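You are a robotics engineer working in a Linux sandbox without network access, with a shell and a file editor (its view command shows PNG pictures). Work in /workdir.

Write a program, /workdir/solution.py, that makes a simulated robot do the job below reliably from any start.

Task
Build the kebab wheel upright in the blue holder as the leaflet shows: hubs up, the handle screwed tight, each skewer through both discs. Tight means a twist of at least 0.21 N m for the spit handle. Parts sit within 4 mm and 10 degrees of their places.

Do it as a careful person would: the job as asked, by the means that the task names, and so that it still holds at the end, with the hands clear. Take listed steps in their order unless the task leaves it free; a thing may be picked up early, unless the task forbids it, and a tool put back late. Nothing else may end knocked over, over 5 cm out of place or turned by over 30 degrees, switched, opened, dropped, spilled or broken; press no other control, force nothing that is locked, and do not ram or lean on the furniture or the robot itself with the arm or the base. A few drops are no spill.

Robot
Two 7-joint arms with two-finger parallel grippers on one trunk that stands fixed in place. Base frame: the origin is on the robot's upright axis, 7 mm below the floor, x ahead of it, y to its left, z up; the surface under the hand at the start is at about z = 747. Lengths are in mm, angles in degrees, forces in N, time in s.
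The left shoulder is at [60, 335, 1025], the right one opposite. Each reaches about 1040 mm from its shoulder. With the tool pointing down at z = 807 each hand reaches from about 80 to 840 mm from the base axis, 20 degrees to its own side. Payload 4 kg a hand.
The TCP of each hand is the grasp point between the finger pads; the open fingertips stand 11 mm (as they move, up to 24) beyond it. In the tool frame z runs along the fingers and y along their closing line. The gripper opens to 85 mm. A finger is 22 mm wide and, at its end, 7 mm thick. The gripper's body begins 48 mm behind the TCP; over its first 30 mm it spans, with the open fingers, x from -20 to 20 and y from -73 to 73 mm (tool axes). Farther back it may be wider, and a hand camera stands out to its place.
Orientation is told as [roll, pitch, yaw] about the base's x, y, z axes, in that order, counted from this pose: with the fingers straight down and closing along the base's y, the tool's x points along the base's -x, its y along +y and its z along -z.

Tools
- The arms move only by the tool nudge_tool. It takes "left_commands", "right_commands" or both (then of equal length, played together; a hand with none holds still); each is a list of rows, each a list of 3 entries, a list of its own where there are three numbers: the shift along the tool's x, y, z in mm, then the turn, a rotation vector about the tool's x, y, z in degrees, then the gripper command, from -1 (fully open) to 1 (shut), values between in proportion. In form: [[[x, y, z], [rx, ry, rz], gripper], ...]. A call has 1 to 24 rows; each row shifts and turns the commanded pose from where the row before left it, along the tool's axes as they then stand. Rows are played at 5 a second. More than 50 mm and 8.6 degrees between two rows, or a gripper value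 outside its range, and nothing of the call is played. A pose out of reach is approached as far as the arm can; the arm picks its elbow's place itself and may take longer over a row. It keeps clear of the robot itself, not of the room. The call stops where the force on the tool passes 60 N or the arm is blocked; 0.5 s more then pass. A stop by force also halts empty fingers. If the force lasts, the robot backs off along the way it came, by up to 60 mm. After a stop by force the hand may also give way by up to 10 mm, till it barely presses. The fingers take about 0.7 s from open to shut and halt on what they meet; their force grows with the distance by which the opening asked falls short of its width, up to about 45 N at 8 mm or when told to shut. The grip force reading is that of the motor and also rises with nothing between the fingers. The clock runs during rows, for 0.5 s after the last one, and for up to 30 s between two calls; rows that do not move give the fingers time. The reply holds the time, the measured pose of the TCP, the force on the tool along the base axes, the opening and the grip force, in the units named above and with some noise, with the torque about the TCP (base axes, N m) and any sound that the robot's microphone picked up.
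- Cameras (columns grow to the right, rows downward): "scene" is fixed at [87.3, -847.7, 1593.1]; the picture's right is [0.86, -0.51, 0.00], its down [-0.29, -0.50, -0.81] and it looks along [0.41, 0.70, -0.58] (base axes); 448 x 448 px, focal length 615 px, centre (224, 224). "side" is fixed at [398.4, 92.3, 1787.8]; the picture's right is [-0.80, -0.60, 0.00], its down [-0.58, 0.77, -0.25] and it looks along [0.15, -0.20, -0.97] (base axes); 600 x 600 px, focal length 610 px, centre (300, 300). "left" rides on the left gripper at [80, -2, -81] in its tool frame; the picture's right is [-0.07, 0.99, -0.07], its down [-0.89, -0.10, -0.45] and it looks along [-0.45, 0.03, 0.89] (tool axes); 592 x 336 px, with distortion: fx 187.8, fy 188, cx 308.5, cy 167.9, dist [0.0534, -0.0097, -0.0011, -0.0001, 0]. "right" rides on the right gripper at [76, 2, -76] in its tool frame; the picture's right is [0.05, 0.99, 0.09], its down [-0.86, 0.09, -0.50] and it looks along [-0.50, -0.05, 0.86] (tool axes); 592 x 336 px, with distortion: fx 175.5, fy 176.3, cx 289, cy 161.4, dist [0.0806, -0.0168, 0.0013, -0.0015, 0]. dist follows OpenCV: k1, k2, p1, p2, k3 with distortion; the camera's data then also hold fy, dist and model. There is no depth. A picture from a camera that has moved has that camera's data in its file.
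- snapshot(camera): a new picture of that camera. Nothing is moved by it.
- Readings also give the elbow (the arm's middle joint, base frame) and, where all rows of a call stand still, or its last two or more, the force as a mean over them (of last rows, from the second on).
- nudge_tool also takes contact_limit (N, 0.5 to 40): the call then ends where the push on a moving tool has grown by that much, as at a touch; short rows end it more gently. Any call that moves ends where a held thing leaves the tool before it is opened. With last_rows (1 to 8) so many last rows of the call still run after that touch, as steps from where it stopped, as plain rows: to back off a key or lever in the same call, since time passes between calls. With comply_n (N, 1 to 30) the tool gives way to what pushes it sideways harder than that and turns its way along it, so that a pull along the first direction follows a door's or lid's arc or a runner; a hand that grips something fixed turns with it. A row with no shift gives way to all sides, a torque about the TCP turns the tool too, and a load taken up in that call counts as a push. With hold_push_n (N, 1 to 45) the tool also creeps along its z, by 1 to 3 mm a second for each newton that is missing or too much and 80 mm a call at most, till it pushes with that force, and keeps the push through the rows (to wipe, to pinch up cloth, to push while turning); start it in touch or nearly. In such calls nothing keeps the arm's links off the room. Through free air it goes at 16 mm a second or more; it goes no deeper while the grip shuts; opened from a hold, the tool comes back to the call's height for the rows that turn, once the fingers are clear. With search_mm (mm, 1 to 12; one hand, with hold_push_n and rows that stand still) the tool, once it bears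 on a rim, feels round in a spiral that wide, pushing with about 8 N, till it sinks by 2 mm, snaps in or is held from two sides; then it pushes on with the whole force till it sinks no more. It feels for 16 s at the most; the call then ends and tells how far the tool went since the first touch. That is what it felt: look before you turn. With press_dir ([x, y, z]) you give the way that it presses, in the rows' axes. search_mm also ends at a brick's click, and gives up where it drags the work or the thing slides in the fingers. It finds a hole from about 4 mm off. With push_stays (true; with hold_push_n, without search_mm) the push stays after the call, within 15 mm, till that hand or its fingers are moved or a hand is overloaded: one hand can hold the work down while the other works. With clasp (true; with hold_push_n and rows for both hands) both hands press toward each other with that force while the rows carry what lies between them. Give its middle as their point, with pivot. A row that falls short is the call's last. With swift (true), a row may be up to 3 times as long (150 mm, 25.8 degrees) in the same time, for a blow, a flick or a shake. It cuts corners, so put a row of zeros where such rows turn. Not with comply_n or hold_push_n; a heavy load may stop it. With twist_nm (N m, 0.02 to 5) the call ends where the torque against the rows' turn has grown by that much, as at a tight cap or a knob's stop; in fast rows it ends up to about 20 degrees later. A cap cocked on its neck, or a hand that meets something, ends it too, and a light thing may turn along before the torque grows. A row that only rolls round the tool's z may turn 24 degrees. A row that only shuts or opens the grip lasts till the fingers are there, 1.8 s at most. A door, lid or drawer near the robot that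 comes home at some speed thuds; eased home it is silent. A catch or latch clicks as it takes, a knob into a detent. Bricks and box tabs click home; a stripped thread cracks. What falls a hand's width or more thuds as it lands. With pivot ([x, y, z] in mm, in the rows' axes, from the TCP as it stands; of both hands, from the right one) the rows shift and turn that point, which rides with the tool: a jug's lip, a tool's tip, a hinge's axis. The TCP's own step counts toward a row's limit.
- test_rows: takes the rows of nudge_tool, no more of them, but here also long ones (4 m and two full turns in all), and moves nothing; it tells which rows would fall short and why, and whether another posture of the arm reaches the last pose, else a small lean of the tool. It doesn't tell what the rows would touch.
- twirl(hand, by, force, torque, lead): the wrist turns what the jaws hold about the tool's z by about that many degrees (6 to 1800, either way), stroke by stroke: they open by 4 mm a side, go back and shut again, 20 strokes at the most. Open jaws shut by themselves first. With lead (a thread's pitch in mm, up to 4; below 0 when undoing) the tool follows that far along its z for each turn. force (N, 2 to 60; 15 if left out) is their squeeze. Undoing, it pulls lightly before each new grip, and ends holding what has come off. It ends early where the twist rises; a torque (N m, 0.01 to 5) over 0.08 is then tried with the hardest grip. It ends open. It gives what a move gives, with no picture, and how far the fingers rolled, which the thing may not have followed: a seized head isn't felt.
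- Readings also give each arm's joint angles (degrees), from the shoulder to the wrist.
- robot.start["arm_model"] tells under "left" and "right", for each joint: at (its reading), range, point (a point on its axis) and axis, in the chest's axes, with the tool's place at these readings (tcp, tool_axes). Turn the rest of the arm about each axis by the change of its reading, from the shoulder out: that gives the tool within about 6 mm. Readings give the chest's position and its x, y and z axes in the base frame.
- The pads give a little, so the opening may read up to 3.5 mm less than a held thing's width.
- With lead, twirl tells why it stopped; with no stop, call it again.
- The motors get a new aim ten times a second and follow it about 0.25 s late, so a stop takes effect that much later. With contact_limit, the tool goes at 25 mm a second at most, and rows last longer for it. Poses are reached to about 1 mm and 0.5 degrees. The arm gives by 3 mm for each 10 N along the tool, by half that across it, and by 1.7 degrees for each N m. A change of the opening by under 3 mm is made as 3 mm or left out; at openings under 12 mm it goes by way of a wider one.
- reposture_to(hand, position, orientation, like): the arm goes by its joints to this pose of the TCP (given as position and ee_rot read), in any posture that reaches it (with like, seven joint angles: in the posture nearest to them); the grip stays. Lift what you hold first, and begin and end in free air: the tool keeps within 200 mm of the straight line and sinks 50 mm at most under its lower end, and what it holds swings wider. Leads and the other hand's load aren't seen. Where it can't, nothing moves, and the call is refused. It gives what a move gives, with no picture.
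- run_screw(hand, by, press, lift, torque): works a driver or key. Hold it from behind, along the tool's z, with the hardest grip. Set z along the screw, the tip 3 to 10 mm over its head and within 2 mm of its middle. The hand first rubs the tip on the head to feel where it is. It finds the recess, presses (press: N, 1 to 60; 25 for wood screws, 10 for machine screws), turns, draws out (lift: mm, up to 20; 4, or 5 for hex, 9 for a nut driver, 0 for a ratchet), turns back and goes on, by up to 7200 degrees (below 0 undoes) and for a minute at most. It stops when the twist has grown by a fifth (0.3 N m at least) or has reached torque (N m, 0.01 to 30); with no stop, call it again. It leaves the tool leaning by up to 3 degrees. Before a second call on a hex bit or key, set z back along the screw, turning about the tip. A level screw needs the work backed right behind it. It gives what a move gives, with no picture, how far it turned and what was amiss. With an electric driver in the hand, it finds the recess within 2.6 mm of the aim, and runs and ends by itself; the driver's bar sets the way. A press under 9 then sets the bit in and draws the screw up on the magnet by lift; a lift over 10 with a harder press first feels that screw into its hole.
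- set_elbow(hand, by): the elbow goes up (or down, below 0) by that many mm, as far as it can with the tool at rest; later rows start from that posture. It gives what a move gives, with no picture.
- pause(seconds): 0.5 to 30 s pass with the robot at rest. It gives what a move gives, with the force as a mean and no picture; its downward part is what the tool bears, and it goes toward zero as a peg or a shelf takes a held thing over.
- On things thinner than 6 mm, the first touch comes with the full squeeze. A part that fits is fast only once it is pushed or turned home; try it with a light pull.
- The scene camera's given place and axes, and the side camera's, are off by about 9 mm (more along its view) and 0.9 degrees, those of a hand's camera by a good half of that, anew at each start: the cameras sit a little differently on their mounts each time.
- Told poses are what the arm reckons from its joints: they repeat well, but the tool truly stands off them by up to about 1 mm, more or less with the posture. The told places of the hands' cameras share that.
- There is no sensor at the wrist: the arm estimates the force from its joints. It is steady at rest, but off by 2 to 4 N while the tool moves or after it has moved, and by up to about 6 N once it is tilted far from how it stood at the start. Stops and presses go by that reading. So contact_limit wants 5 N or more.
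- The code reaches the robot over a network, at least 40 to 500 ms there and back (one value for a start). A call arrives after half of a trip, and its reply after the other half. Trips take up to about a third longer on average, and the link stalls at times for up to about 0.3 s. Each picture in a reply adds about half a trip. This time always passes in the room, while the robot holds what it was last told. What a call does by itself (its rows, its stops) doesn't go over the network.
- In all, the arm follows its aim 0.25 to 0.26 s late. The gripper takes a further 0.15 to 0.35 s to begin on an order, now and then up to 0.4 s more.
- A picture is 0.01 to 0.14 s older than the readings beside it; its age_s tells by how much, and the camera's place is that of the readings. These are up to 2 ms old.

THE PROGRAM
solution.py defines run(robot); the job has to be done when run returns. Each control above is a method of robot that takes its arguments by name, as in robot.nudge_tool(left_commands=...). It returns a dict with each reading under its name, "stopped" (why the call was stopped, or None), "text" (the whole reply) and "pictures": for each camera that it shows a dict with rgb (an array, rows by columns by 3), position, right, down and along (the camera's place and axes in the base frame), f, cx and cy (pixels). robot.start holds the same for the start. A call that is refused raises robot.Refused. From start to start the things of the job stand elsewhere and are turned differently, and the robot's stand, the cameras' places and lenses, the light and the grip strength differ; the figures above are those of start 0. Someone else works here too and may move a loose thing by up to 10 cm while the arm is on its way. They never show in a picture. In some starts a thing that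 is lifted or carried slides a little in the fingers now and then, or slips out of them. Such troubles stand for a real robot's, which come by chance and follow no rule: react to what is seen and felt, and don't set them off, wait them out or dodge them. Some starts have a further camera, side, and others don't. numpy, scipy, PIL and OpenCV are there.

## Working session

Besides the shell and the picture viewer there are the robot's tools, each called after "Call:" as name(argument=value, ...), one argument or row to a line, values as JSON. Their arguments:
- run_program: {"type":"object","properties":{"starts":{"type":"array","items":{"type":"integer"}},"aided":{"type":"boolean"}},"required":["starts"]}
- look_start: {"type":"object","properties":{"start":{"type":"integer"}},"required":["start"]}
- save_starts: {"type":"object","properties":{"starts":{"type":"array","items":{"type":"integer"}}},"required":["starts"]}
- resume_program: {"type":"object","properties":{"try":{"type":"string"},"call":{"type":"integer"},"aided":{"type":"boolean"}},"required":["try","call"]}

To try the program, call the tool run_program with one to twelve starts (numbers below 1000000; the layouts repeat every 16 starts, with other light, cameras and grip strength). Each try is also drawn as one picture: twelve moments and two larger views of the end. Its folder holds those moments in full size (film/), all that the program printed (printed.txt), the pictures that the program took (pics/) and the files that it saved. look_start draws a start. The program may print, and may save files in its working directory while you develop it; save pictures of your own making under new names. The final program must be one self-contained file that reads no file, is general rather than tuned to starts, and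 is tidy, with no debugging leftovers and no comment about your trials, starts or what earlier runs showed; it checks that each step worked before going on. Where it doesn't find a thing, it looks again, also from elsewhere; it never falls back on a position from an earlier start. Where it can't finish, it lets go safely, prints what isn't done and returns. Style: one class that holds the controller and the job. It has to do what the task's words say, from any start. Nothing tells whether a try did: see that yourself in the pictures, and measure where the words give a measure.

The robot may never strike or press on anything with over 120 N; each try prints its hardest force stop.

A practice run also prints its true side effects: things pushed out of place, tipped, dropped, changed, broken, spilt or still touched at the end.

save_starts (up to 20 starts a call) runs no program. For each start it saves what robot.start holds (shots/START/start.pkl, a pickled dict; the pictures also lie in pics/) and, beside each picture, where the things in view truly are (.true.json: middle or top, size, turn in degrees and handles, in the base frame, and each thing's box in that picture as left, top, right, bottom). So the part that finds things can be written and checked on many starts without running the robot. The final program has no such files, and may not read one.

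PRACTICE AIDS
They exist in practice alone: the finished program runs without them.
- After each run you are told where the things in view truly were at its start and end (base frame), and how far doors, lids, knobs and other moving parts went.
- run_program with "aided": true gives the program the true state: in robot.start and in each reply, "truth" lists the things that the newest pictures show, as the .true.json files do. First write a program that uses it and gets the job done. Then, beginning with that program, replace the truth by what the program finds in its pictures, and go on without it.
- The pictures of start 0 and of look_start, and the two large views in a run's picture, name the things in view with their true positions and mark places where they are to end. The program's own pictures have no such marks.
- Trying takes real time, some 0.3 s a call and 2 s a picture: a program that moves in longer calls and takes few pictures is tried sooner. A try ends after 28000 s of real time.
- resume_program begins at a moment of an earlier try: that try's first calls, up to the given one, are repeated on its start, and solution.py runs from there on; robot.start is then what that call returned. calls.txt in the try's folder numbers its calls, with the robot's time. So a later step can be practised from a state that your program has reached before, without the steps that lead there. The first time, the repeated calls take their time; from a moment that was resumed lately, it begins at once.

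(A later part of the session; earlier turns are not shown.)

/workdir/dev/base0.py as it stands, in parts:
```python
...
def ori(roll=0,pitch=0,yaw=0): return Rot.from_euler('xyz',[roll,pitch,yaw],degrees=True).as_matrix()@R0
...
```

View /workdir/runs/003_start0/film.png

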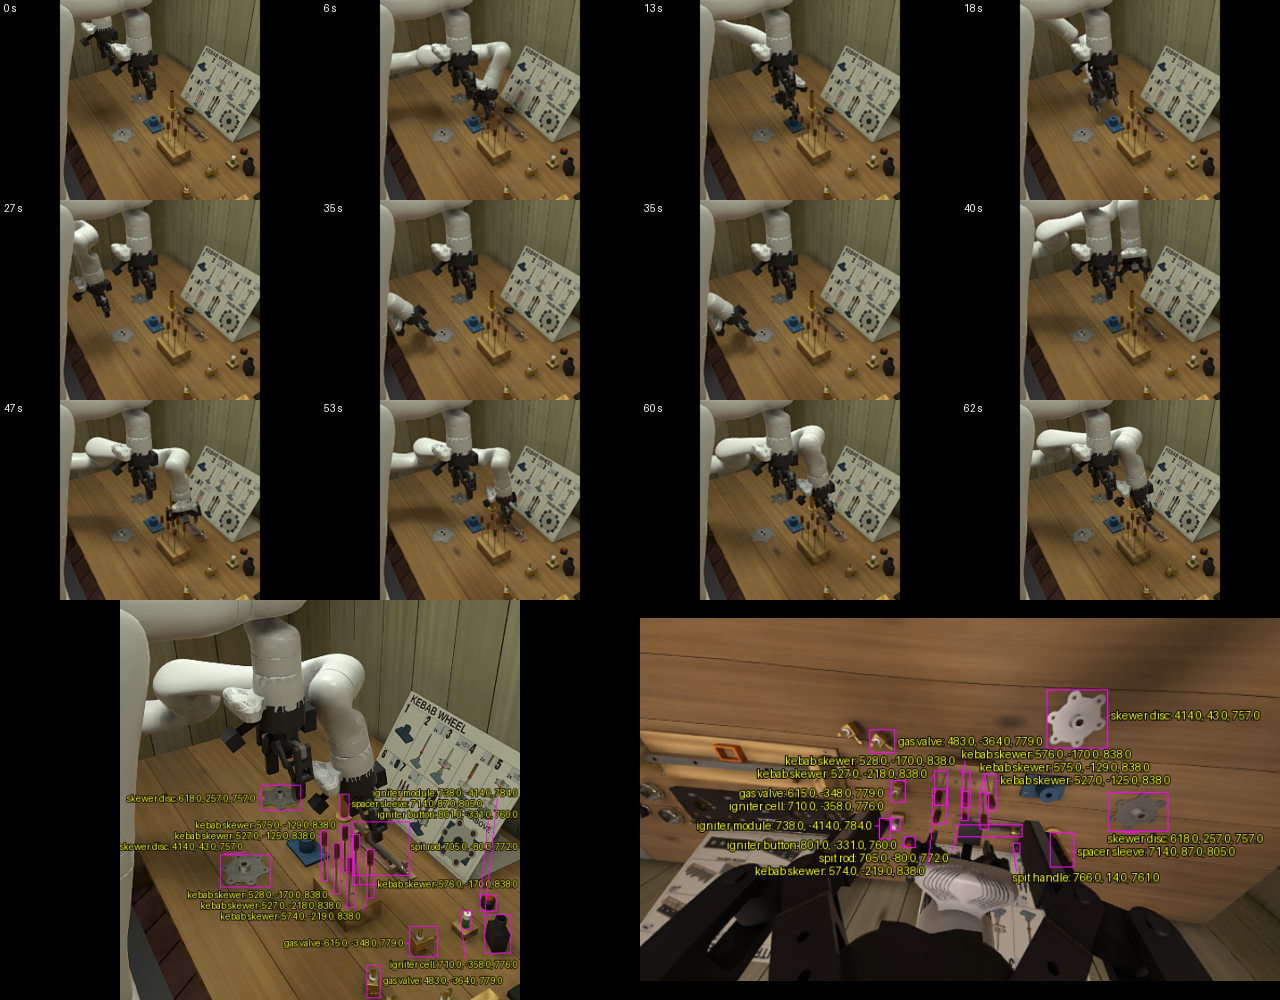

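```bash
cd /workdir; cat > dev/crop.py <<'E'
import sys, cv2, numpy as np
# usage: crop.py out cols scale file:x0,y0,w,h ...
out,cols,sc=sys.argv[1],int(sys.argv[2]),float(sys.argv[3]); ims=[]
for a in sys.argv[4:]:
    f,*r=a.split(':'); im=cv2.imread(f)
    if r: x,y,w,h=map(int,r[0].split(',')); im=im[y:y+h,x:x+w]
    im=cv2.resize(im,None,fx=sc,fy=sc,interpolation=cv2.INTER_CUBIC if sc>=1 else cv2.INTER_AREA)
    cv2.putText(im,f.split('/')[-1][:-4],(4,16),0,0.5,(0,255,255),1); ims.append(im)
H=max(i.shape[0] for i in ims); W=max(i.shape[1] for i in ims)
ims=[np.pad(i,((0,H-i.shape[0]),(0,W-i.shape[1]),(0,0))) for i in ims]
while len(ims)%cols: ims.append(ims[0]*0)
cv2.imwrite(out,np.vstack([np.hstack(ims[k:k+cols]) for k in range(0,len(ims),cols)]))
E
P=runs/003_start0/pics; python3 dev/crop.py view/a.png 3 1 $P/002_left.png $P/004_left.png $P/007_left.png $P/012_left.png $P/017_left.png $P/024_left.png $P/029_left.png $P/035_left.png $P/037_left.png $P/040_left.png $P/046_left.png $P/048_left.png
```

```text
(no output)
```

View /workdir/view/a.png

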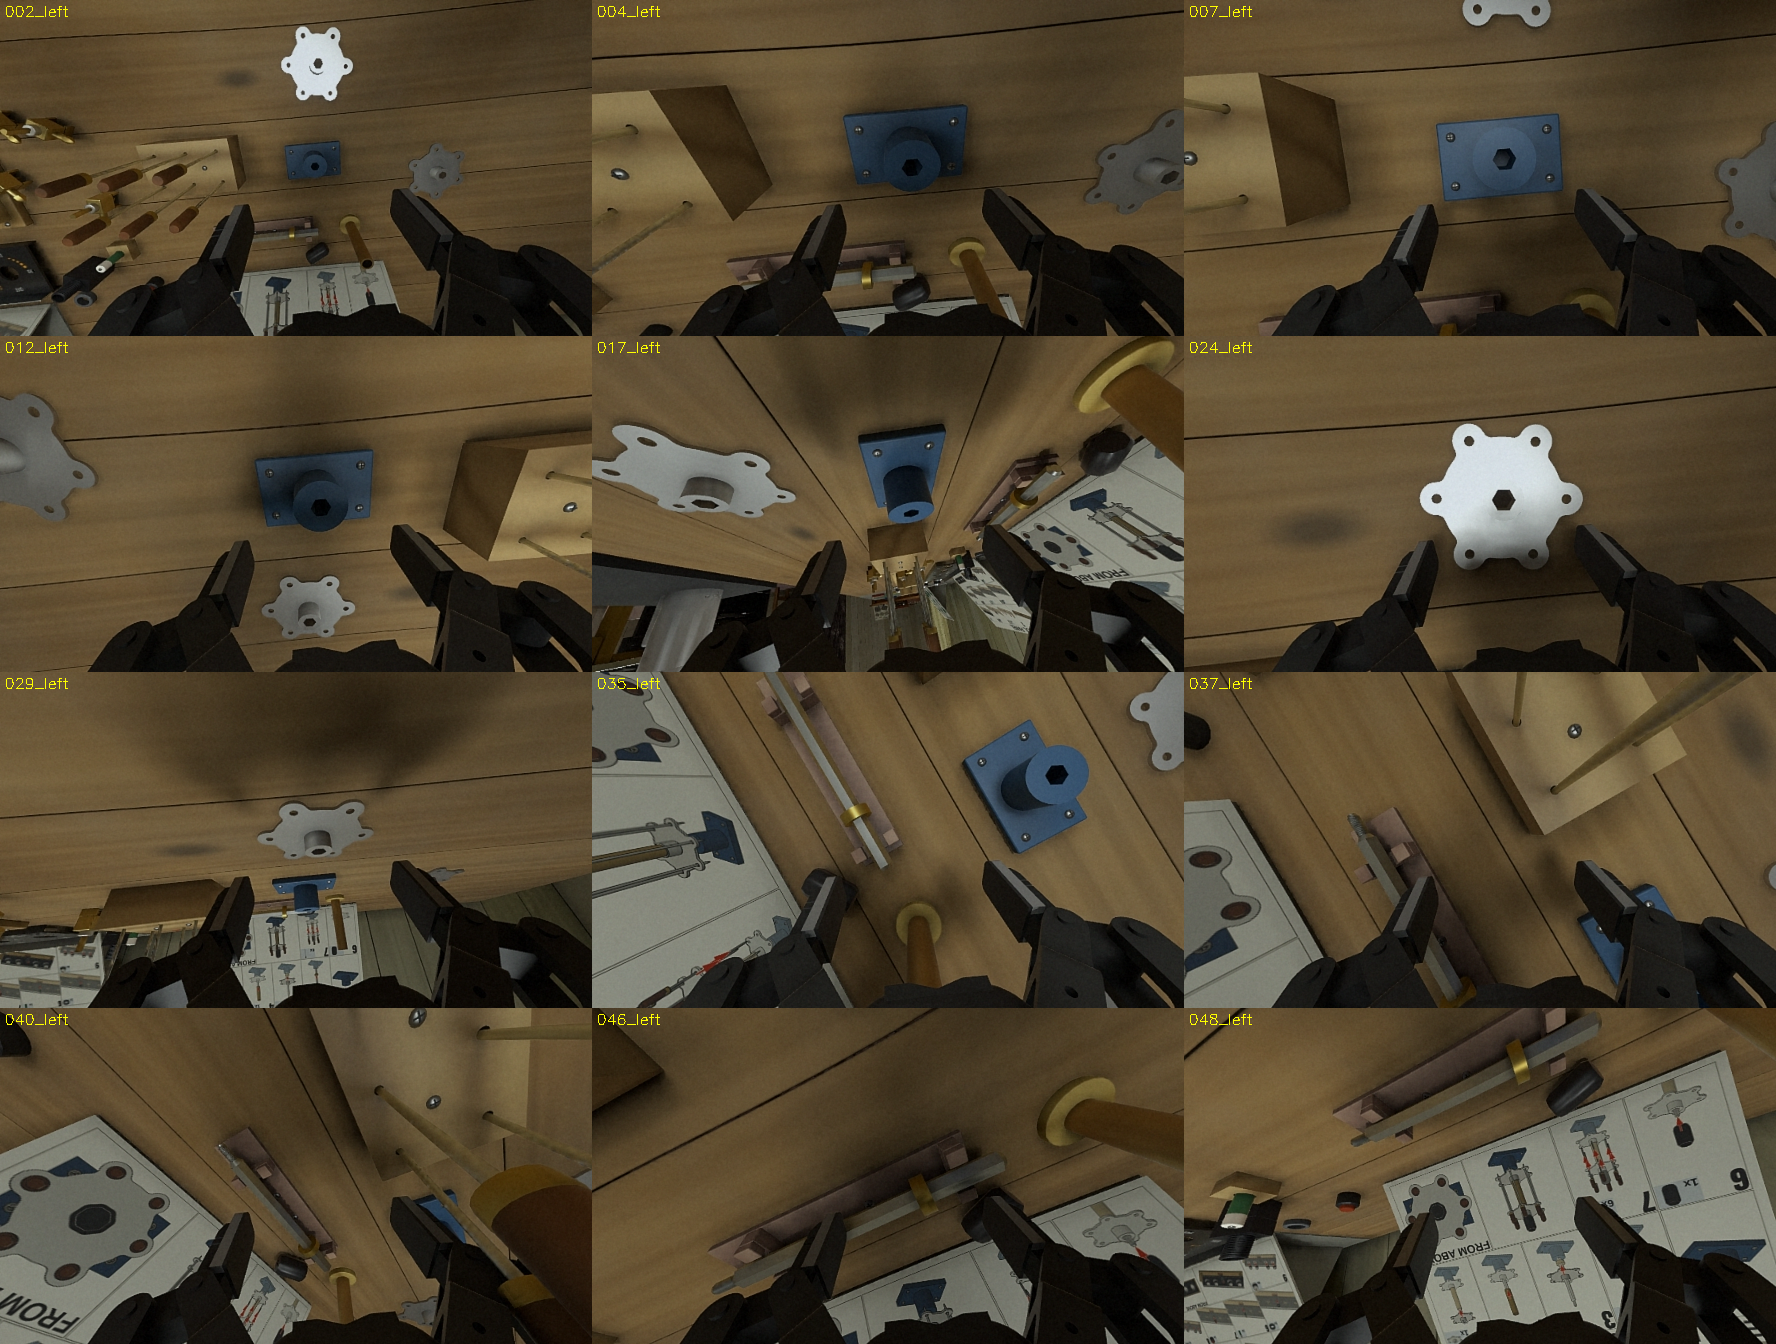

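```bash
cd /workdir; cat > dev/kin0.py <<'E'
import pickle, numpy as np, sys
sys.path.insert(0,'dev')
from base0 import *
np.set_printoptions(suppress=True,linewidth=170,precision=2)
s=pickle.load(open('shots/0/start.pkl','rb')); log=pickle.load(open('runs/003_start0/log.pkl','rb'))
m=s['arm_model']['left']; chest=np.array(s['chest position'])
def fk(q):
    R=np.eye(3);t=np.zeros(3);P=[];A=[]
    for i in range(7):
        a=np.array(m['axis'][i]);a=a/np.linalg.norm(a);p=np.array(m['point'][i])
        P.append(R@p+t+chest);A.append(R@a)
        Ri=Rot.from_rotvec(a*np.radians(q[i]-m['at'][i])).as_matrix()
        t=t+R@(p-Ri@p);R=R@Ri
    return R@m['tcp']+t+chest,R@np.array(m['tool_axes']).T,np.array(P),np.array(A)
def follow(q,p1,R1):
    p0,Ra,_,_=fk(q); rv=Rot.from_matrix(Ra.T@R1).as_rotvec()
    for u in np.linspace(0,1,40):
        pt=p0+(p1-p0)*u;Rt=Ra@Rot.from_rotvec(rv*u).as_matrix()
        for k in range(3):
            p,R,P,A=fk(q);J=np.vstack([np.cross(A,p-P).T/1000,A.T])
            e=np.r_[(pt-p)/1000,Rot.from_matrix(Rt@R.T).as_rotvec()]
            q=q+np.degrees(J.T@np.linalg.solve(J@J.T+1e-5*np.eye(6),e))
    return q
q=np.array(s['left_joint angles'])
for d in log[:14]:
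    r=d['prev'];p=np.array(r['left_position']);R=ori(*r['left_ee_rot']);qt=np.array(r['left_joint angles'])
    print(follow(q,p,R).round(0),qt,(fk(qt)[0]-p).round(1),r['left_elbow'],'F',R.T@r['left_ft_force'],'T',R.T@r['left_wrist_torque']);q=qt
    pic=d['pictures']['left']
    if d is log[0] or d is log[5]:print('    cam',R.T@(pic['position']-p),(R.T@pic['along']*100))
print(log[2]['prev']['text']); print(log[2]['text'],log[2]['taken']); print([k for k in log[2]['prev']])
print(fk(np.zeros(7)))
E
python3 dev/kin0.py
```

```text
[ 21.  49. -29.  45.  15.  98. 139.] [ 20.5  49.5 -29.7  44.4  15.7  97.8 138.8] [ 0.1 -0.1  0.4] [360.3, 225.1, 1299.9] F [-1.47  1.3   0.25] T [0.28 0.21 0.09]
    cam [ 79.83  -2.22 -80.16] [-45.19   3.05  89.15]
[ 19.  55. -26.  65.  23.  65. 135.] [ 18.5  54.7 -26.3  65.5  23.3  64.8 135.2] [-0.7 -0.3 -0.5] [386.1, 226.9, 1269.9] F [0.3 1.1 0.7] T [0.22 0.06 0.08]
[ 23.  82. -28.   8.  17. 111. 151.] [ 23.4  82.1 -27.9   7.8  16.6 110.9 150.7] [ 0.2 -0.6  0.5] [445.0, 170.0, 1084.9] F [-1.14  1.7   1.15] T [0.23 0.29 0.07]
[ 24.  48. -13.  75.  14.  55.  79.] [ 24.1  48.4 -13.1  74.9  14.6  54.7  79.2] [-0.4 -0.1 -0.7] [348.9, 207.1, 1304.9] F [-1.66 -0.87  0.31] T [-0.15  0.31  0.07]
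[ 42.  47.  18.  79. -13.  53. -22.] [ 42.2  46.7  17.7  78.9 -13.3  53.1 -22.4] [ 0.5  0.6 -0.4] [290.9, 128.0, 1312.0] F [-0.38 -0.7   1.18] T [-0.08  0.08  0.05]
[  53.   52.   40.   76.  -33.   60. -100.] [  53.5   52.3   40.1   75.6  -33.5   60.3 -100.1] [-0.3  0.  -0.3] [264.8, 65.0, 1279.1] F [-0.7   0.31  1.32] T [ 0.    0.02 -0.04]
    cam [ 79.44  -1.89 -81.3 ] [-45.06   3.18  89.23]
[ 21.  44.  16.  97. -64.  51. -51.] [ 20.6  43.9  15.8  96.9 -64.3  51.1 -51. ] [ 0.2 -0.  -0.1] [336.0, 232.0, 1327.1] F [0.17 1.7  1.63] T [ 0.41 -0.2   0.11]
[38. 47. 13. 50. -7. 80. 12.] [37.7 47.2 12.7 49.5 -7.2 80.4 11.8] [ 0.4 -0.  -0.4] [307.9, 145.0, 1309.9] F [-0.92 -1.06  1.6 ] T [-0.11  0.23  0.03]
[ 32.  21. -22. 106.  14.  53. 119.] [ 31.1  21.1 -22.9 106.   14.6  52.7 118.8] [ 0.2  0.1 -0.2] [191.1, 258.0, 1417.9] F [ 0.07  0.5  -0.41] T [0.12 0.05 0.02]
[ 18.  57. -24.  75.   8.  70. 142.] [ 17.8  57.4 -23.5  74.7   7.4  70.1 142.1] [-0.  -0.4 -0.3] [398.0, 227.9, 1253.9] F [-1.11  0.8   0.83] T [0.14 0.23 0.08]
[ 31.  38. -14. 105.  19.  36. 123.] [ 30.8  38.4 -14.1 104.9  20.   35.9 122.1] [ 0.3  0.2 -0.1] [285.9, 201.8, 1355.0] F [-1.79  1.4   1.54] T [0.25 0.24 0.12]
[101.  41.  48. 132.  43.   2.  72.] [ 35.1  43.  -44.2 129.9  93.2  59.4  28.6] [0.3 0.1 0.1] [296.0, 173.0, 1336.3] F [0.34 0.6  0.86] T [ 0.04 -0.14  0.11]
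[  6.  43. -65.  76.  42.  83. 111.] [  3.6  49.7 -78.7  75.3  52.4  90.  104.9] [ 0.3 -0.1  0.5] [377.1, 321.1, 1301.2] F [-0.13  0.9   1.01] T [0.26 0.   0.03]
[ -1.  78. -70.  38.  43.  80.  84.] [ -1.1  79.1 -73.5  38.1  45.9  80.8  83. ] [ 0.3 -0.2  0.5] [472.1, 348.0, 1109.9] F [ 0.11 -0.52  2.64] T [-0.04  0.11  0.06]
t: 5.8
left_position: [602.6, 21.3, 807.8]
left_ee_rot: [-0.1, 22.7, 0.2]
left_ft_force: [0.6, 1.7, -1.5]
left_wrist_torque: [-0.24, 0.29, 0.02]
left_gripper_width: 85.2
left_grip_force: 0.1
left_joint angles: [23.4, 82.1, -27.9, 7.8, 16.6, 110.9, 150.7]
left_elbow: [445.0, 170.0, 1084.9]
left hand out of reach, approached as far as the arm can: row 4 (row 4: the arm is stretched; short by 5.0 mm and 4.0 degrees)
right_position: [422.4, -181.2, 1115.1]
right_ee_rot: [0.0, 0.0, 0.0]
right_ft_force: [-1.9, 0.6, -0.7]
right_wrist_torque: [-0.01, -0.19, -0.07]
right_gripper_width: 85.2
right_grip_force: 0.1
right_joint angles: [-4.3, 13.4, -34.7, 81.0, 7.6, 87.9, 150.1]
right_elbow: [152.8, -343.9, 1434.9]
left joints allow a turn about the tool's z of: [20.0, -320.0]
chest position: [0.1, -0.1, 1024.7]
chest axes: [[1.0, 0.0, 0.0], [0.0, 1.0, 0.0], [0.0, 0.0, 1.0]]
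taken 
['stopped', 'text', 't', 'left_position', 'left_ee_rot', 'left_ft_force', 'left_wrist_torque', 'left_gripper_width', 'left_grip_force', 'left_joint angles', 'left_elbow', 'left hand out of reach, approached as far as the arm can', 'right_position', 'right_ee_rot', 'right_ft_force', 'right_wrist_torque', 'right_gripper_width', 'right_grip_force', 'right_joint angles', 'right_elbow', "left joints allow a turn about the tool's z of", 'chest position', 'chest axes', 'truth']
(array([  60.04,  328.58, 2069.37]), array([[-1.,  0., -0.],
       [-0., -1.,  0.],
       [-0.,  0.,  1.]]), array([[  60.1 ,  329.9 ,  896.3 ],
       [  60.13,  335.3 , 1024.7 ],
       [  60.07,  341.69, 1235.08],
       [  60.11,  335.3 , 1445.48],
       [  60.09,  328.95, 1653.96],
       [  60.11,  328.75, 1759.87],
       [  60.1 ,  328.6 , 1927.37]]), array([[ 0.,  0., -1.],
       [-0.,  1.,  0.],
       [ 0.,  0.,  1.],
       [ 0.,  1.,  0.],
       [ 0.,  0.,  1.],
       [ 0.,  1., -0.],
       [-0.,  0.,  1.]]))
```

```bash
cd /workdir; cat > dev/base0.py <<'E'
import pickle, time
import numpy as np, cv2
from scipy.spatial.transform import Rotation as Rot
R0=np.diag([-1.,1,-1])
def ori(roll=0,pitch=0,yaw=0): return Rot.from_euler('xyz',[roll,pitch,yaw],degrees=True).as_matrix()@R0
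def lean(az,t,roll=0): return ori(0,-t,az-180)@Rot.from_euler('z',-roll,degrees=True).as_matrix()
class B:
    def __init__(s,robot):
        s.r=robot; s.last=robot.start; s.grip={'left':-1,'right':-1}; s.log=[]; s.cam={}
        for h in s.grip:
            pic=robot.start['pictures'][h]; p,R=s.pose(h); s.cam[h]=(R.T@(pic['position']-p),R.T@pic['along'])
    def pose(s,h): return np.array(s.last[h+'_position'],float), ori(*s.last[h+'_ee_rot'])
    def rows(s,h,p,R,step=45,turn=8):
        p0,Ra=s.pose(h); rv=Rot.from_matrix(Ra.T@R).as_rotvec(degrees=True)
        n=int(max(1,np.ceil(np.linalg.norm(p-p0)/step),np.ceil(np.linalg.norm(rv)/turn)))
        out=[]
        for i in range(n):
            Ri=Ra@Rot.from_rotvec(rv*i/n,degrees=True).as_matrix()
            out.append([(Ri.T@(p-p0)/n).tolist(),(rv/n).tolist(),s.grip[h]])
        return out+[[[0,0,0],[0,0,0],s.grip[h]]]*2
    def move(s,h,p,R,**kw):
        p=np.array(p,float); rows=s.rows(h,p,R)
        for i in range(0,len(rows),24):
            s.last=s.r.nudge_tool(**{h+'_commands':rows[i:i+24]},**kw)
            if s.last['stopped'] or 'reach' in s.last['text']: print('STOP',s.last['stopped'],[l for l in s.last['text'].split('\n') if 'reach' in l]); break
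        q,Q=s.pose(h)
        print('move',h,p.round(1),'err',(q-p).round(2),Rot.from_matrix(Q@R.T).as_rotvec(degrees=True).round(1),np.round(s.last[h+'_joint angles']))
        return np.linalg.norm(q-p)<4
    def snap(s,c,tag=''):
        r=s.r.snapshot(camera=c); 
        d=dict(r); d['tag']=tag; d['cam']=c; d['prev']={k:v for k,v in s.last.items() if k!='pictures'}; s.log.append(d); return r
    def view(s,h,target,d,R,tag,up=0):
        c,a=s.cam[h]; p=np.array(target)-R@(c+a*d)
        if up:
            q,Q=s.pose(h); s.move(h,[q[0],q[1],max(q[2],up)],Q)
            if not s.move(h,[p[0],p[1],max(p[2],up)],R): return
        if s.move(h,p,R): s.snap(h,tag)
    def save(s): pickle.dump(s.log,open('log.pkl','wb'))
E
cat dev/base0.py > solution.py; cat >> solution.py <<'E'
def run(robot):
    np.set_printoptions(suppress=True)
    b=B(robot); T={}
    for t in robot.start['truth'] if isinstance(robot.start['truth'],list) else robot.start['truth']['things']: T.setdefault(t['name'],[]).append(t)
    sl=T['spacer sleeve'][0]; z=sl['foot_top_z'][0]-8
    H=np.array([539,106,z+40.])
    print(robot.test_rows(left_commands=[[[-500,0,0],[0,0,0],-1]])['text'])
    print(robot.test_rows(left_commands=[[[-5,0,0],[0,0,0],-1]]))
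    # the right gripper seen by the left camera
    G=np.array([420,-60,1000.])
    b.move('right',G,ori(0,0,0))
    b.view('left',G+[0,0,110],300,lean(90,63),'grip'); b.snap('scene','grip'); b.snap('side','grip')
    b.view('left',G+[0,0,40],230,lean(90,63),'grip')
    b.move('right',G,ori(0,0,-90)); b.snap('left','grip')
    for g in (-0.3,0.3,0.6,1):
        b.grip['right']=g; b.move('right',G,ori(0,0,-90)); b.last=robot.pause(seconds=1); print(g,b.last['right_gripper_width'],b.last['right_grip_force']); b.snap('left','grip'); b.snap('right','self')
    b.grip['right']=-1; b.move('right',G,ori(0,0,-90))
    b.view('left',G+[0,0,110],300,lean(90,63),'grip')
    b.move('right',[400,-250,1080],ori(0,0,-10))
    for d in (0.2,0.2,-0.2,-0.4,0.5):
        p,R=b.pose('right'); b.move('right',p+[d,d,0],R)
    b.move('left',[450,200,1000],lean(130,20))
    for az,t,r,d in ((130,25,0,165),(130,0,0,150),(180,-20,0,135),(180,0,70,150),(180,0,160,150),(180,0,250,150),(180,0,130,300),(180,0,0,300)):
        b.view('left',H,d,lean(az,t,r+(180-az if t==0 and az<180 else 0)),'holder')
    d=np.array([t for t in T['skewer disc'] if t['centre'][0]>500][0]['centre'])
    b.view('left',d,135,lean(180,-22),'disc',900); b.view('left',d,150,lean(180,10),'disc'); b.view('left',d,160,lean(180,30),'disc'); b.view('left',d,150,lean(180,0,100),'disc')
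    h=np.array(T['spit handle'][0]['centre'])
    b.view('left',h,175,lean(180,0,70),'handle',900); b.view('left',h,160,lean(180,-20),'handle'); b.view('left',h,160,lean(170,25),'handle'); b.view('left',h,180,lean(180,0,70),'handle'); b.view('left',h+[-40,12,0],180,lean(180,0,163),'handle')
    S=np.array(sl['centre'])
    b.view('left',S+[0,0,50],145,lean(180,0),'sleeve',930); b.view('left',S+[0,0,10],190,lean(180,25),'sleeve')
    r=np.array(T['spit rod'][0]['centre'])
    b.view('left',r+[0,70,0],160,lean(180,0),'rod',930)
    b.move('left',[600,100,980],lean(180,0)); b.move('left',[400,350,1050],lean(180,0))
    for az,t,rr,d in ((180,0,0,300),(180,0,0,150),(180,0,-90,150),(180,0,-180,150),(180,0,-270,150),(180,0,-140,250),(210,25,-30,250),(200,25,-20,165)):
        b.view('right',H,d,lean(az,t,rr),'holder')
    b.view('right',r+[0,60,0],150,lean(180,0),'rod',990); b.view('right',r+[0,-90,0],150,lean(180,0),'rod');b.view('right',r+[0,-90,0],150,lean(180,0,-90),'rod');b.view('right',r+[0,50,0],150,lean(180,0,-90),'rod')
    b.view('right',r+[0,-60,0],150,lean(180,0,-180),'rod'); b.view('right',r+[0,-60,0],150,lean(180,0,-270),'rod'); b.view('right',r+[0,-60,0],300,lean(180,0,-270),'rod')
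    K=np.array([522,-90,z+176])
    b.view('right',K,160,lean(180,0,-180),'skewers',970); b.view('right',K,160,lean(180,0,-90),'skewers'); b.view('right',K,160,lean(180,0),'skewers');b.view('right',K-[0,0,40],210,lean(200,35),'skewers')
    b.view('right',[800,0,z+130],400,lean(200,25),'leaflet',1000)
    b.save()
E
```

```text
(no output)
```

Call:
run_program(
  starts=[1],
  aided=true,
)

```text
start 1: the program ran to its end; ended at 206 s after 131 calls; force stops 0; side effects: none; picture: runs/004_start1/film.png
truly, at the start (base frame, mm): spit rod middle [676.0, 0.0, 765.0], turned 0.0 degrees; skewer disc middle [424.0, 251.0, 750.0], turned -144.0 degrees; skewer disc middle [571.0, 256.0, 750.0], turned 65.0 degrees; spacer sleeve middle [680.0, 171.0, 799.0], turned -90.0 degrees; kebab skewer middle [497.0, -44.0, 832.0], turned -90.0 degrees; kebab skewer middle [547.0, -44.0, 832.0], turned -90.0 degrees; kebab skewer middle [497.0, -89.0, 832.0], turned -90.0 degrees; kebab skewer middle [547.0, -89.0, 832.0], turned -90.0 degrees; kebab skewer middle [498.0, -136.0, 832.0], turned -90.0 degrees; kebab skewer middle [548.0, -136.0, 832.0], turned -90.0 degrees; spit handle middle [465.0, 126.0, 755.0], turned 73.0 degrees; gas valve middle [510.0, -259.0, 773.0], turned -88.0 degrees; gas valve middle [531.0, -322.0, 773.0], turned -121.0 degrees; gas valve middle [505.0, -399.0, 773.0], turned -127.0 degrees
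truly, at the end (base frame, mm): spit rod middle [676.0, 0.0, 765.0], turned 0.0 degrees; skewer disc middle [424.0, 251.0, 750.0], turned -144.0 degrees; skewer disc middle [571.0, 256.0, 750.0], turned 65.0 degrees; spacer sleeve middle [680.0, 171.0, 799.0], turned -90.0 degrees; kebab skewer middle [497.0, -44.0, 832.0], turned -90.0 degrees; kebab skewer middle [547.0, -44.0, 832.0], turned -90.0 degrees; kebab skewer middle [497.0, -89.0, 832.0], turned -90.0 degrees; kebab skewer middle [547.0, -89.0, 832.0], turned -90.0 degrees; kebab skewer middle [498.0, -136.0, 832.0], turned -90.0 degrees; kebab skewer middle [548.0, -136.0, 832.0], turned -90.0 degrees; spit handle middle [465.0, 126.0, 755.0], turned 73.0 degrees; igniter cell middle [682.0, -274.0, 770.0], turned -90.0 degrees; gas valve middle [510.0, -259.0, 773.0], turned -88.0 degrees; gas valve middle [531.0, -322.0, 773.0], turned -121.0 degrees; leaflet middle [869.0, 123.0, 874.0], turned -88.0 degrees; igniter module middle [662.0, -370.0, 778.0], turned -49.0 degrees
.3 ] [ 0.3  0.1 -0.1] [ 47.  55.   9.  57.  -8.  68. -39.]
move right [544.6 124.7 837.6] err [ 0.01  0.17 -0.5 ] [-0.   0.1  0.1] [  52.   61.   27.   47.  -24.   76. -122.]
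move right [548.3 128.5 928.9] err [0.08 0.22 0.37] [-0.1 -0.3 -0. ] [45. 57.  6. 35. -4. 88. -2.]
move right [465.2  64.6 904.8] err [-0.54  1.15  0.9 ] [-0.   0.3 -0.2] [ 36.  30. -18. 101.  36.  30. 102.]
move right [522.9  89.1 848.8] err [-0.11 -0.39 -0.42] [ 0.  -0.2  0.1] [ 40.  42. -12.  92.  41.  30.  99.]
move right [522.8  88.7 990. ] err [ 1.2 -0.2  0.2] [ 0.  -0.  -0.1] [ 35.  32. -21.  81.  31.  50. 113.]
STOP None ['right hand out of reach, approached as far as the arm can: row 4 (row 4: joint 4 at its end (1 is at the shoulder); short by 40.0 mm and 6.0 degrees)']
move right [694.7  54.4 990. ] err [-39.53   7.79  -0.9 ] [ 1.9 -5.5  0.1] [ 33.  67. -23.   3.  24. 104. 146.]
move right [694.7 -95.6 821.6] err [-0.53 -0.51 -0.1 ] [0.1 0.  0.1] [ 14.  64. -20.  43.  19.  75. 152.]
move right [ 670.4 -108.7  821.6] err [ 0.39 -0.07  0.3 ] [ 0.   0.1 -0.3] [18. 58. -4. 53.  3. 69. 68.]
move right [670.4  31.3 821.6] err [-0.11  0.43 -0.7 ] [-0.   0.2  0.1] [30. 71. -3. 25.  3. 84. 59.]
move right [657.3 -54.4 821.6] err [-0.37  0.41  0.9 ] [ 0.1 -0.1  0.1] [ 30.  59.  13.  51. -12.  70. -18.]
move right [681.6 -41.3 821.6] err [ 0.41 -0.23 -0.4 ] [-0.1 -0.  -0. ] [  33.   66.   29.   40.  -27.   79. -105.]
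move right [ 690.1 -101.7  958.6] err [-1.05 -0.25  0.2 ] [-0.1 -0.1  0. ] [  27.   58.   30.   30.  -25.   95. -102.]
move right [ 689. -102.  970.] err [ 0.3  0.7 -0.8] [0. 0. 0.] [  26.   58.   29.   28.  -25.   97. -103.]
move right [507.3 -83.8 982.7] err [-0.    0.24  0.47] [ 0.1 -0.  -0.3] [ 37.  30.  14.  78.  -7.  72. -23.]
move right [507.3 -83.8 982.7] err [0.1  0.24 0.37] [0.1 0.  0.2] [ 37.  30.  14.  78.  -7.  72. -23.]
move right [ 515.8 -104.7  982.7] err [-0.14 -0.5  -0.03] [-0.2 -0.1 -0.2] [22. 30. -6. 78.  4. 72. 61.]
move right [536.7 -96.2 982.7] err [ 0.   -0.14 -0.53] [0.1 0.1 0.2] [ 11.  36. -27.  72.  16.  76. 142.]
move right [ 460.8 -121.8  965.1] err [-0.52  0.92  0.78] [-0.2  0.3 -0.1] [ 14.   9. -21. 127.  44.  15. 127.]
move right [ 460.3 -120.9 1000. ] err [0.2 0.  0.6] [ 0.1 -0.2 -0. ] [  6.   5. -28. 123.  29.  21. 143.]
move right [ 623.7  -85.1 1094.5] err [-0.49 -0.57 -0.65] [-0.   0.1  0.2] [  4.  28. -34.  71.  23.  61. 162.]
move right [ 623.7  -85.1 1094.5] err [0.11 0.23 0.15] [-0.   0.  -0.3] [  5.  28. -34.  71.  23.  62. 161.]
```

```bash
cd /workdir; head -30 runs/004_start1/printed.txt | cut -c1-330; cat > dev/dump.py <<'E'
import pickle,sys,cv2,os
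log=pickle.load(open(sys.argv[1]+'/log.pkl','rb')); os.makedirs('p',exist_ok=True)
for i,d in enumerate(log):
    cv2.imwrite(f'p/{i}.png',d['pictures'][d['cam']]['rgb'][...,::-1]); print(i,d['cam'],d['tag'],end='; ')
E
python3 dev/dump.py runs/004_start1; python3 dev/crop.py view/a.png 3 1 p/{0,3,4,5,7,9,11,13,12}.png
```

```text
left hand would fall short: row 1 (row 1: joint 4, 6 at its end (1 is at the shoulder); short by 279.0 mm and 0.0 degrees; no clear posture reaches the last pose from here)
{'stopped': None, 'text': 'every row is in reach', 'every row is in reach': '', 'truth': [{'name': 'spit rod', 'centre': [676.0, 0.0, 765.0], 'size': [26.0, 26.0, 212.0], 'yaw': 0.0, 'tilt': 90, 'foot_top_z': [748.0, 783.0]}, {'name': 'skewer disc', 'centre': [424.0, 251.0, 750.0], 'size': [113.0, 106.0, 19.0], 'yaw': -144.0, 't
move right [ 420.  -60. 1000.] err [-0.1  0.5  0.1] [-0.1 -0.   0.3] [ 11.  26. -39.  87.  17.  72. 128.]
move left [ 444.8  134.5 1173.4] err [-0.8  -0.14  0.22] [0.1 0.2 0. ] [ -12.   93. -175.   98.   77.  111.  176.]
move left [ 439.9   65.  1096.6] err [ 0.33  0.36 -0.38] [-0.  -0.2 -0. ] [  -4.  104. -172.  109.   86.  109.  175.]
move right [ 420.  -60. 1000.] err [0.2 0.2 0.4] [ 0.1  0.2 -0.4] [ 24.  23. -19.  88.   7.  71.  46.]
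move right [ 420.  -60. 1000.] err [-0.2  0.3 -0.5] [-0.2 -0.2  0.2] [ 24.  23. -19.  88.   8.  70.  46.]
-0.3 55.1 0.1
move right [ 420.  -60. 1000.] err [0.  0.  0.4] [0.5 0.  0.2] [ 24.  23. -19.  88.   7.  70.  47.]
0.3 30.3 0.0
move right [ 420.  -60. 1000.] err [-0.3 -0.5 -0.3] [-0.2  0.1 -0.2] [ 24.  23. -19.  88.   8.  71.  46.]
0.6 17.0 0.0
move right [ 420.  -60. 1000.] err [ 0.2  0.2 -0.1] [-0.2  0.1 -0.2] [ 24.  23. -19.  88.   8.  71.  46.]
1 0.0 22.3
move right [ 420.  -60. 1000.] err [0.  0.  0.7] [ 0.3 -0.3  0.2] [ 24.  23. -19.  88.   8.  70.  47.]
move left [ 444.8  134.5 1173.4] err [-0.8  -1.24  0.02] [0.2 0.2 0.2] [ -12.   93. -176.   98.   77.  112.  175.]
move right [ 400. -250. 1080.] err [-0.4 -0.4  0.2] [-0.3  0.2  0. ] [-10.   7. -26.  94.   3.  80. 153.]
move right [ 399.8 -250.2 1080.2] err [-0.2 -0.2  0. ] [-0.   0.  -0.1] [-10.   7. -26.  94.   3.  80. 153.]
move right [ 399.8 -250.2 1080.2] err [-0.2 -0.1  0. ] [0. 0. 0.] [-10.   7. -26.  94.   3.  80. 153.]
move right [ 399.4 -250.5 1080.2] err [0.2 0.1 0. ] [0. 0. 0.] [-10.   7. -26.  94.   3.  80. 153.]
move right [ 399.2 -250.8 1080.2] err [0.4 0.4 0. ] [0. 0. 0.] [-10.   7. -26.  94.   3.  80. 153.]
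move right [ 400.1 -249.9 1080.2] err [-0.5 -0.5  0. ] [0. 0. 0.] [-10.   7. -26.  94.   3.  80. 153.]
move left [ 450.  200. 1000.] err [2.1 0.4 0.1] [-0.3 -0.5 -0.1] [ -33.   74. -127.  111.   72.  100.  144.]
move left [540.  128.6 857.9] err [-0.25  0.05 -1.26] [ 0.1  0.4 -0.1] [ -26.   90. -110.  110.   97.   88.  147.]
move left [561.8 120.2 843.8] err [-0.08 -0.53  1.19] [ 0.  -0.3  0.2] [-10.  81. -98.  81.  82.  99. 108.]
move left [582.3 119.2 817.3] err [ 0.44  0.53 -0.17] [ 0.1  0.1 -0.2] [ -1.  82. -86.  48.  67. 106. 131.]
move left [533.4 132.3 843.8] err [-0.62  0.23 -0.7 ] [0. 0. 0.] [-13.  67. -80.  88.  67.  82.  39.]
move left [512.7 100.4 843.8] err [ 0.27 -0.02  1.1 ] [ 0.2 -0.1  0.2] [ -6.  58. -66.  89.  55.  70. -49.]
move left [544.6  79.7 843.8] err [ 0.22 -0.03 -0.31] [-0.1  0.  -0.1] [   4.   52.  -46.   80.   39.   64. -125.]
move left [540.5  65.7 983.1] err [-0.48 -0.17 -0.21] [-0.1 -0.1  0.2] [ -1.  54. -76.  67.  52.  92. -12.]
0 left grip; 1 scene grip; 2 side grip; 3 left grip; 4 left grip; 5 left grip; 6 right self; 7 left grip; 8 right self; 9 left grip; 10 right self; 11 left grip; 12 right self; 13 left grip; 14 left holder; 15 left holder; 16 left holder; 17 left holder; 18 left holder; 19 left holder; 20 left holder; 21 left holder; 22 left disc; 23 left disc; 24 left disc; 25 left disc; 26 left handle; 27 left handle; 28 left handle; 29 left handle; 30 left handle; 31 left sleeve; 32 left sleeve; 33 left rod; 34 right holder; 35 right holder; 36 right holder; 37 right holder; 38 right holder; 39 right holder; 40 right holder; 41 right holder; 42 right rod; 43 right rod; 44 right rod; 45 right rod; 46 right rod; 47 right rod; 48 right skewers; 49 right skewers; 50 right skewers; 51 right skewers; 52 right leaflet; 
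```

View /workdir/view/a.png

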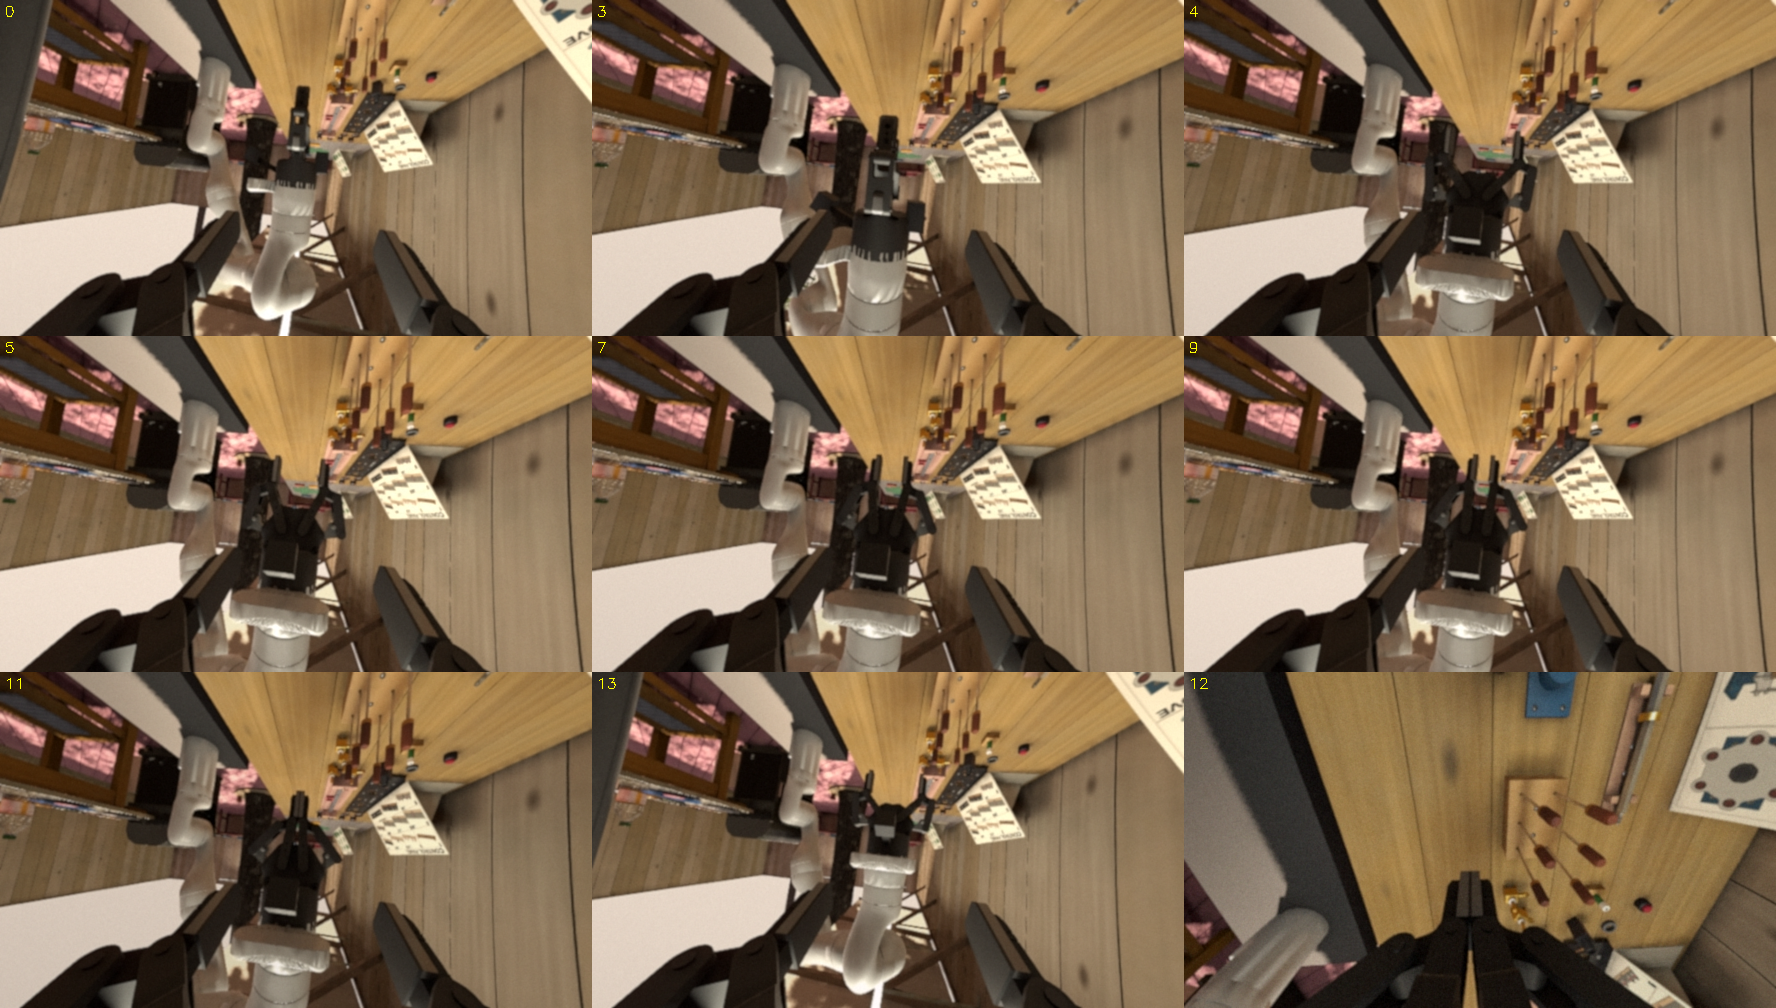

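```bash
cd /workdir; cat > dev/vis0.py <<'E'
import pickle, numpy as np, cv2, sys
sys.path.insert(0,'dev')
from base0 import *
np.set_printoptions(suppress=True,linewidth=170,precision=2)
def proj(pic,X):
    C=np.array([pic['right'],pic['down'],pic['along']]);q=(X-pic['position'])@C.T
    x,y=q[...,0]/q[...,2],q[...,1]/q[...,2];k1,k2,p1,p2,k3=pic.get('dist',np.zeros(5));r=x*x+y*y;g=1+r*(k1+r*(k2+r*k3))
    return np.stack([pic['cx']+pic['f']*(x*g+2*p1*x*y+p2*(r+2*x*x)),pic['cy']+pic.get('fy',pic['f'])*(y*g+p1*(r+2*y*y)+2*p2*x*y)],-1)
def rect(pic,o,u,v,ur,vr,sc,grid=10,gam=1):
    U,V=np.meshgrid(np.arange(ur[0],ur[1],1/sc),np.arange(vr[0],vr[1],1/sc))
    px=proj(pic,np.array(o)+U[...,None]*np.array(u)+V[...,None]*np.array(v)).astype(np.float32)-0.5
    im=cv2.remap(pic['rgb'],px,None,cv2.INTER_CUBIC)[...,::-1]; im=(255*(im/255.)**gam).astype(np.uint8).copy()
    ov=im.copy()
    for a in range(int(np.ceil(ur[0]/grid))*grid,ur[1],grid):
        x=int((a-ur[0])*sc);cv2.line(ov,(x,0),(x,9999),(0,255,0),1)
    for a in range(int(np.ceil(vr[0]/grid))*grid,vr[1],grid):
        x=int((a-vr[0])*sc);cv2.line(ov,(0,x),(9999,x),(0,255,0),1)
    im=cv2.addWeighted(im,0.8,ov,0.2,0)
    for a in range(int(np.ceil(ur[0]/grid/2))*grid*2,ur[1],grid*2): cv2.putText(im,str(a),(int((a-ur[0])*sc)-8,10),0,0.35,(0,0,255),1)
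    for a in range(int(np.ceil(vr[0]/grid/2))*grid*2,vr[1],grid*2): cv2.putText(im,str(a),(0,int((a-vr[0])*sc)+4),0,0.35,(0,0,255),1)
    return im
E
cat > /tmp/a.py <<'E'
import sys; sys.path.insert(0,'dev')
from vis0 import *
log=pickle.load(open('runs/004_start1/log.pkl','rb'));ims=[]
for i,ax in ((3,0),(4,1),(7,1)):
    d=log[i];r=d['prev'];p=np.array(r['right_position']);R=ori(*r['right_ee_rot'])
    ims.append(rect(d['pictures']['left'],p,R[:,ax],R[:,2],(-90,130) if ax==0 else (-90,90),(-230,40),2.8,gam=0.55))
cv2.imwrite('view/a.png',np.hstack(ims))
E
python3 /tmp/a.py; python3 dev/crop.py view/b.png 4 2.2 p/{22,26,27,28,29,30,31,32,42,43,44,45}.png:195,70,200,170
```

```text
(no output)
```

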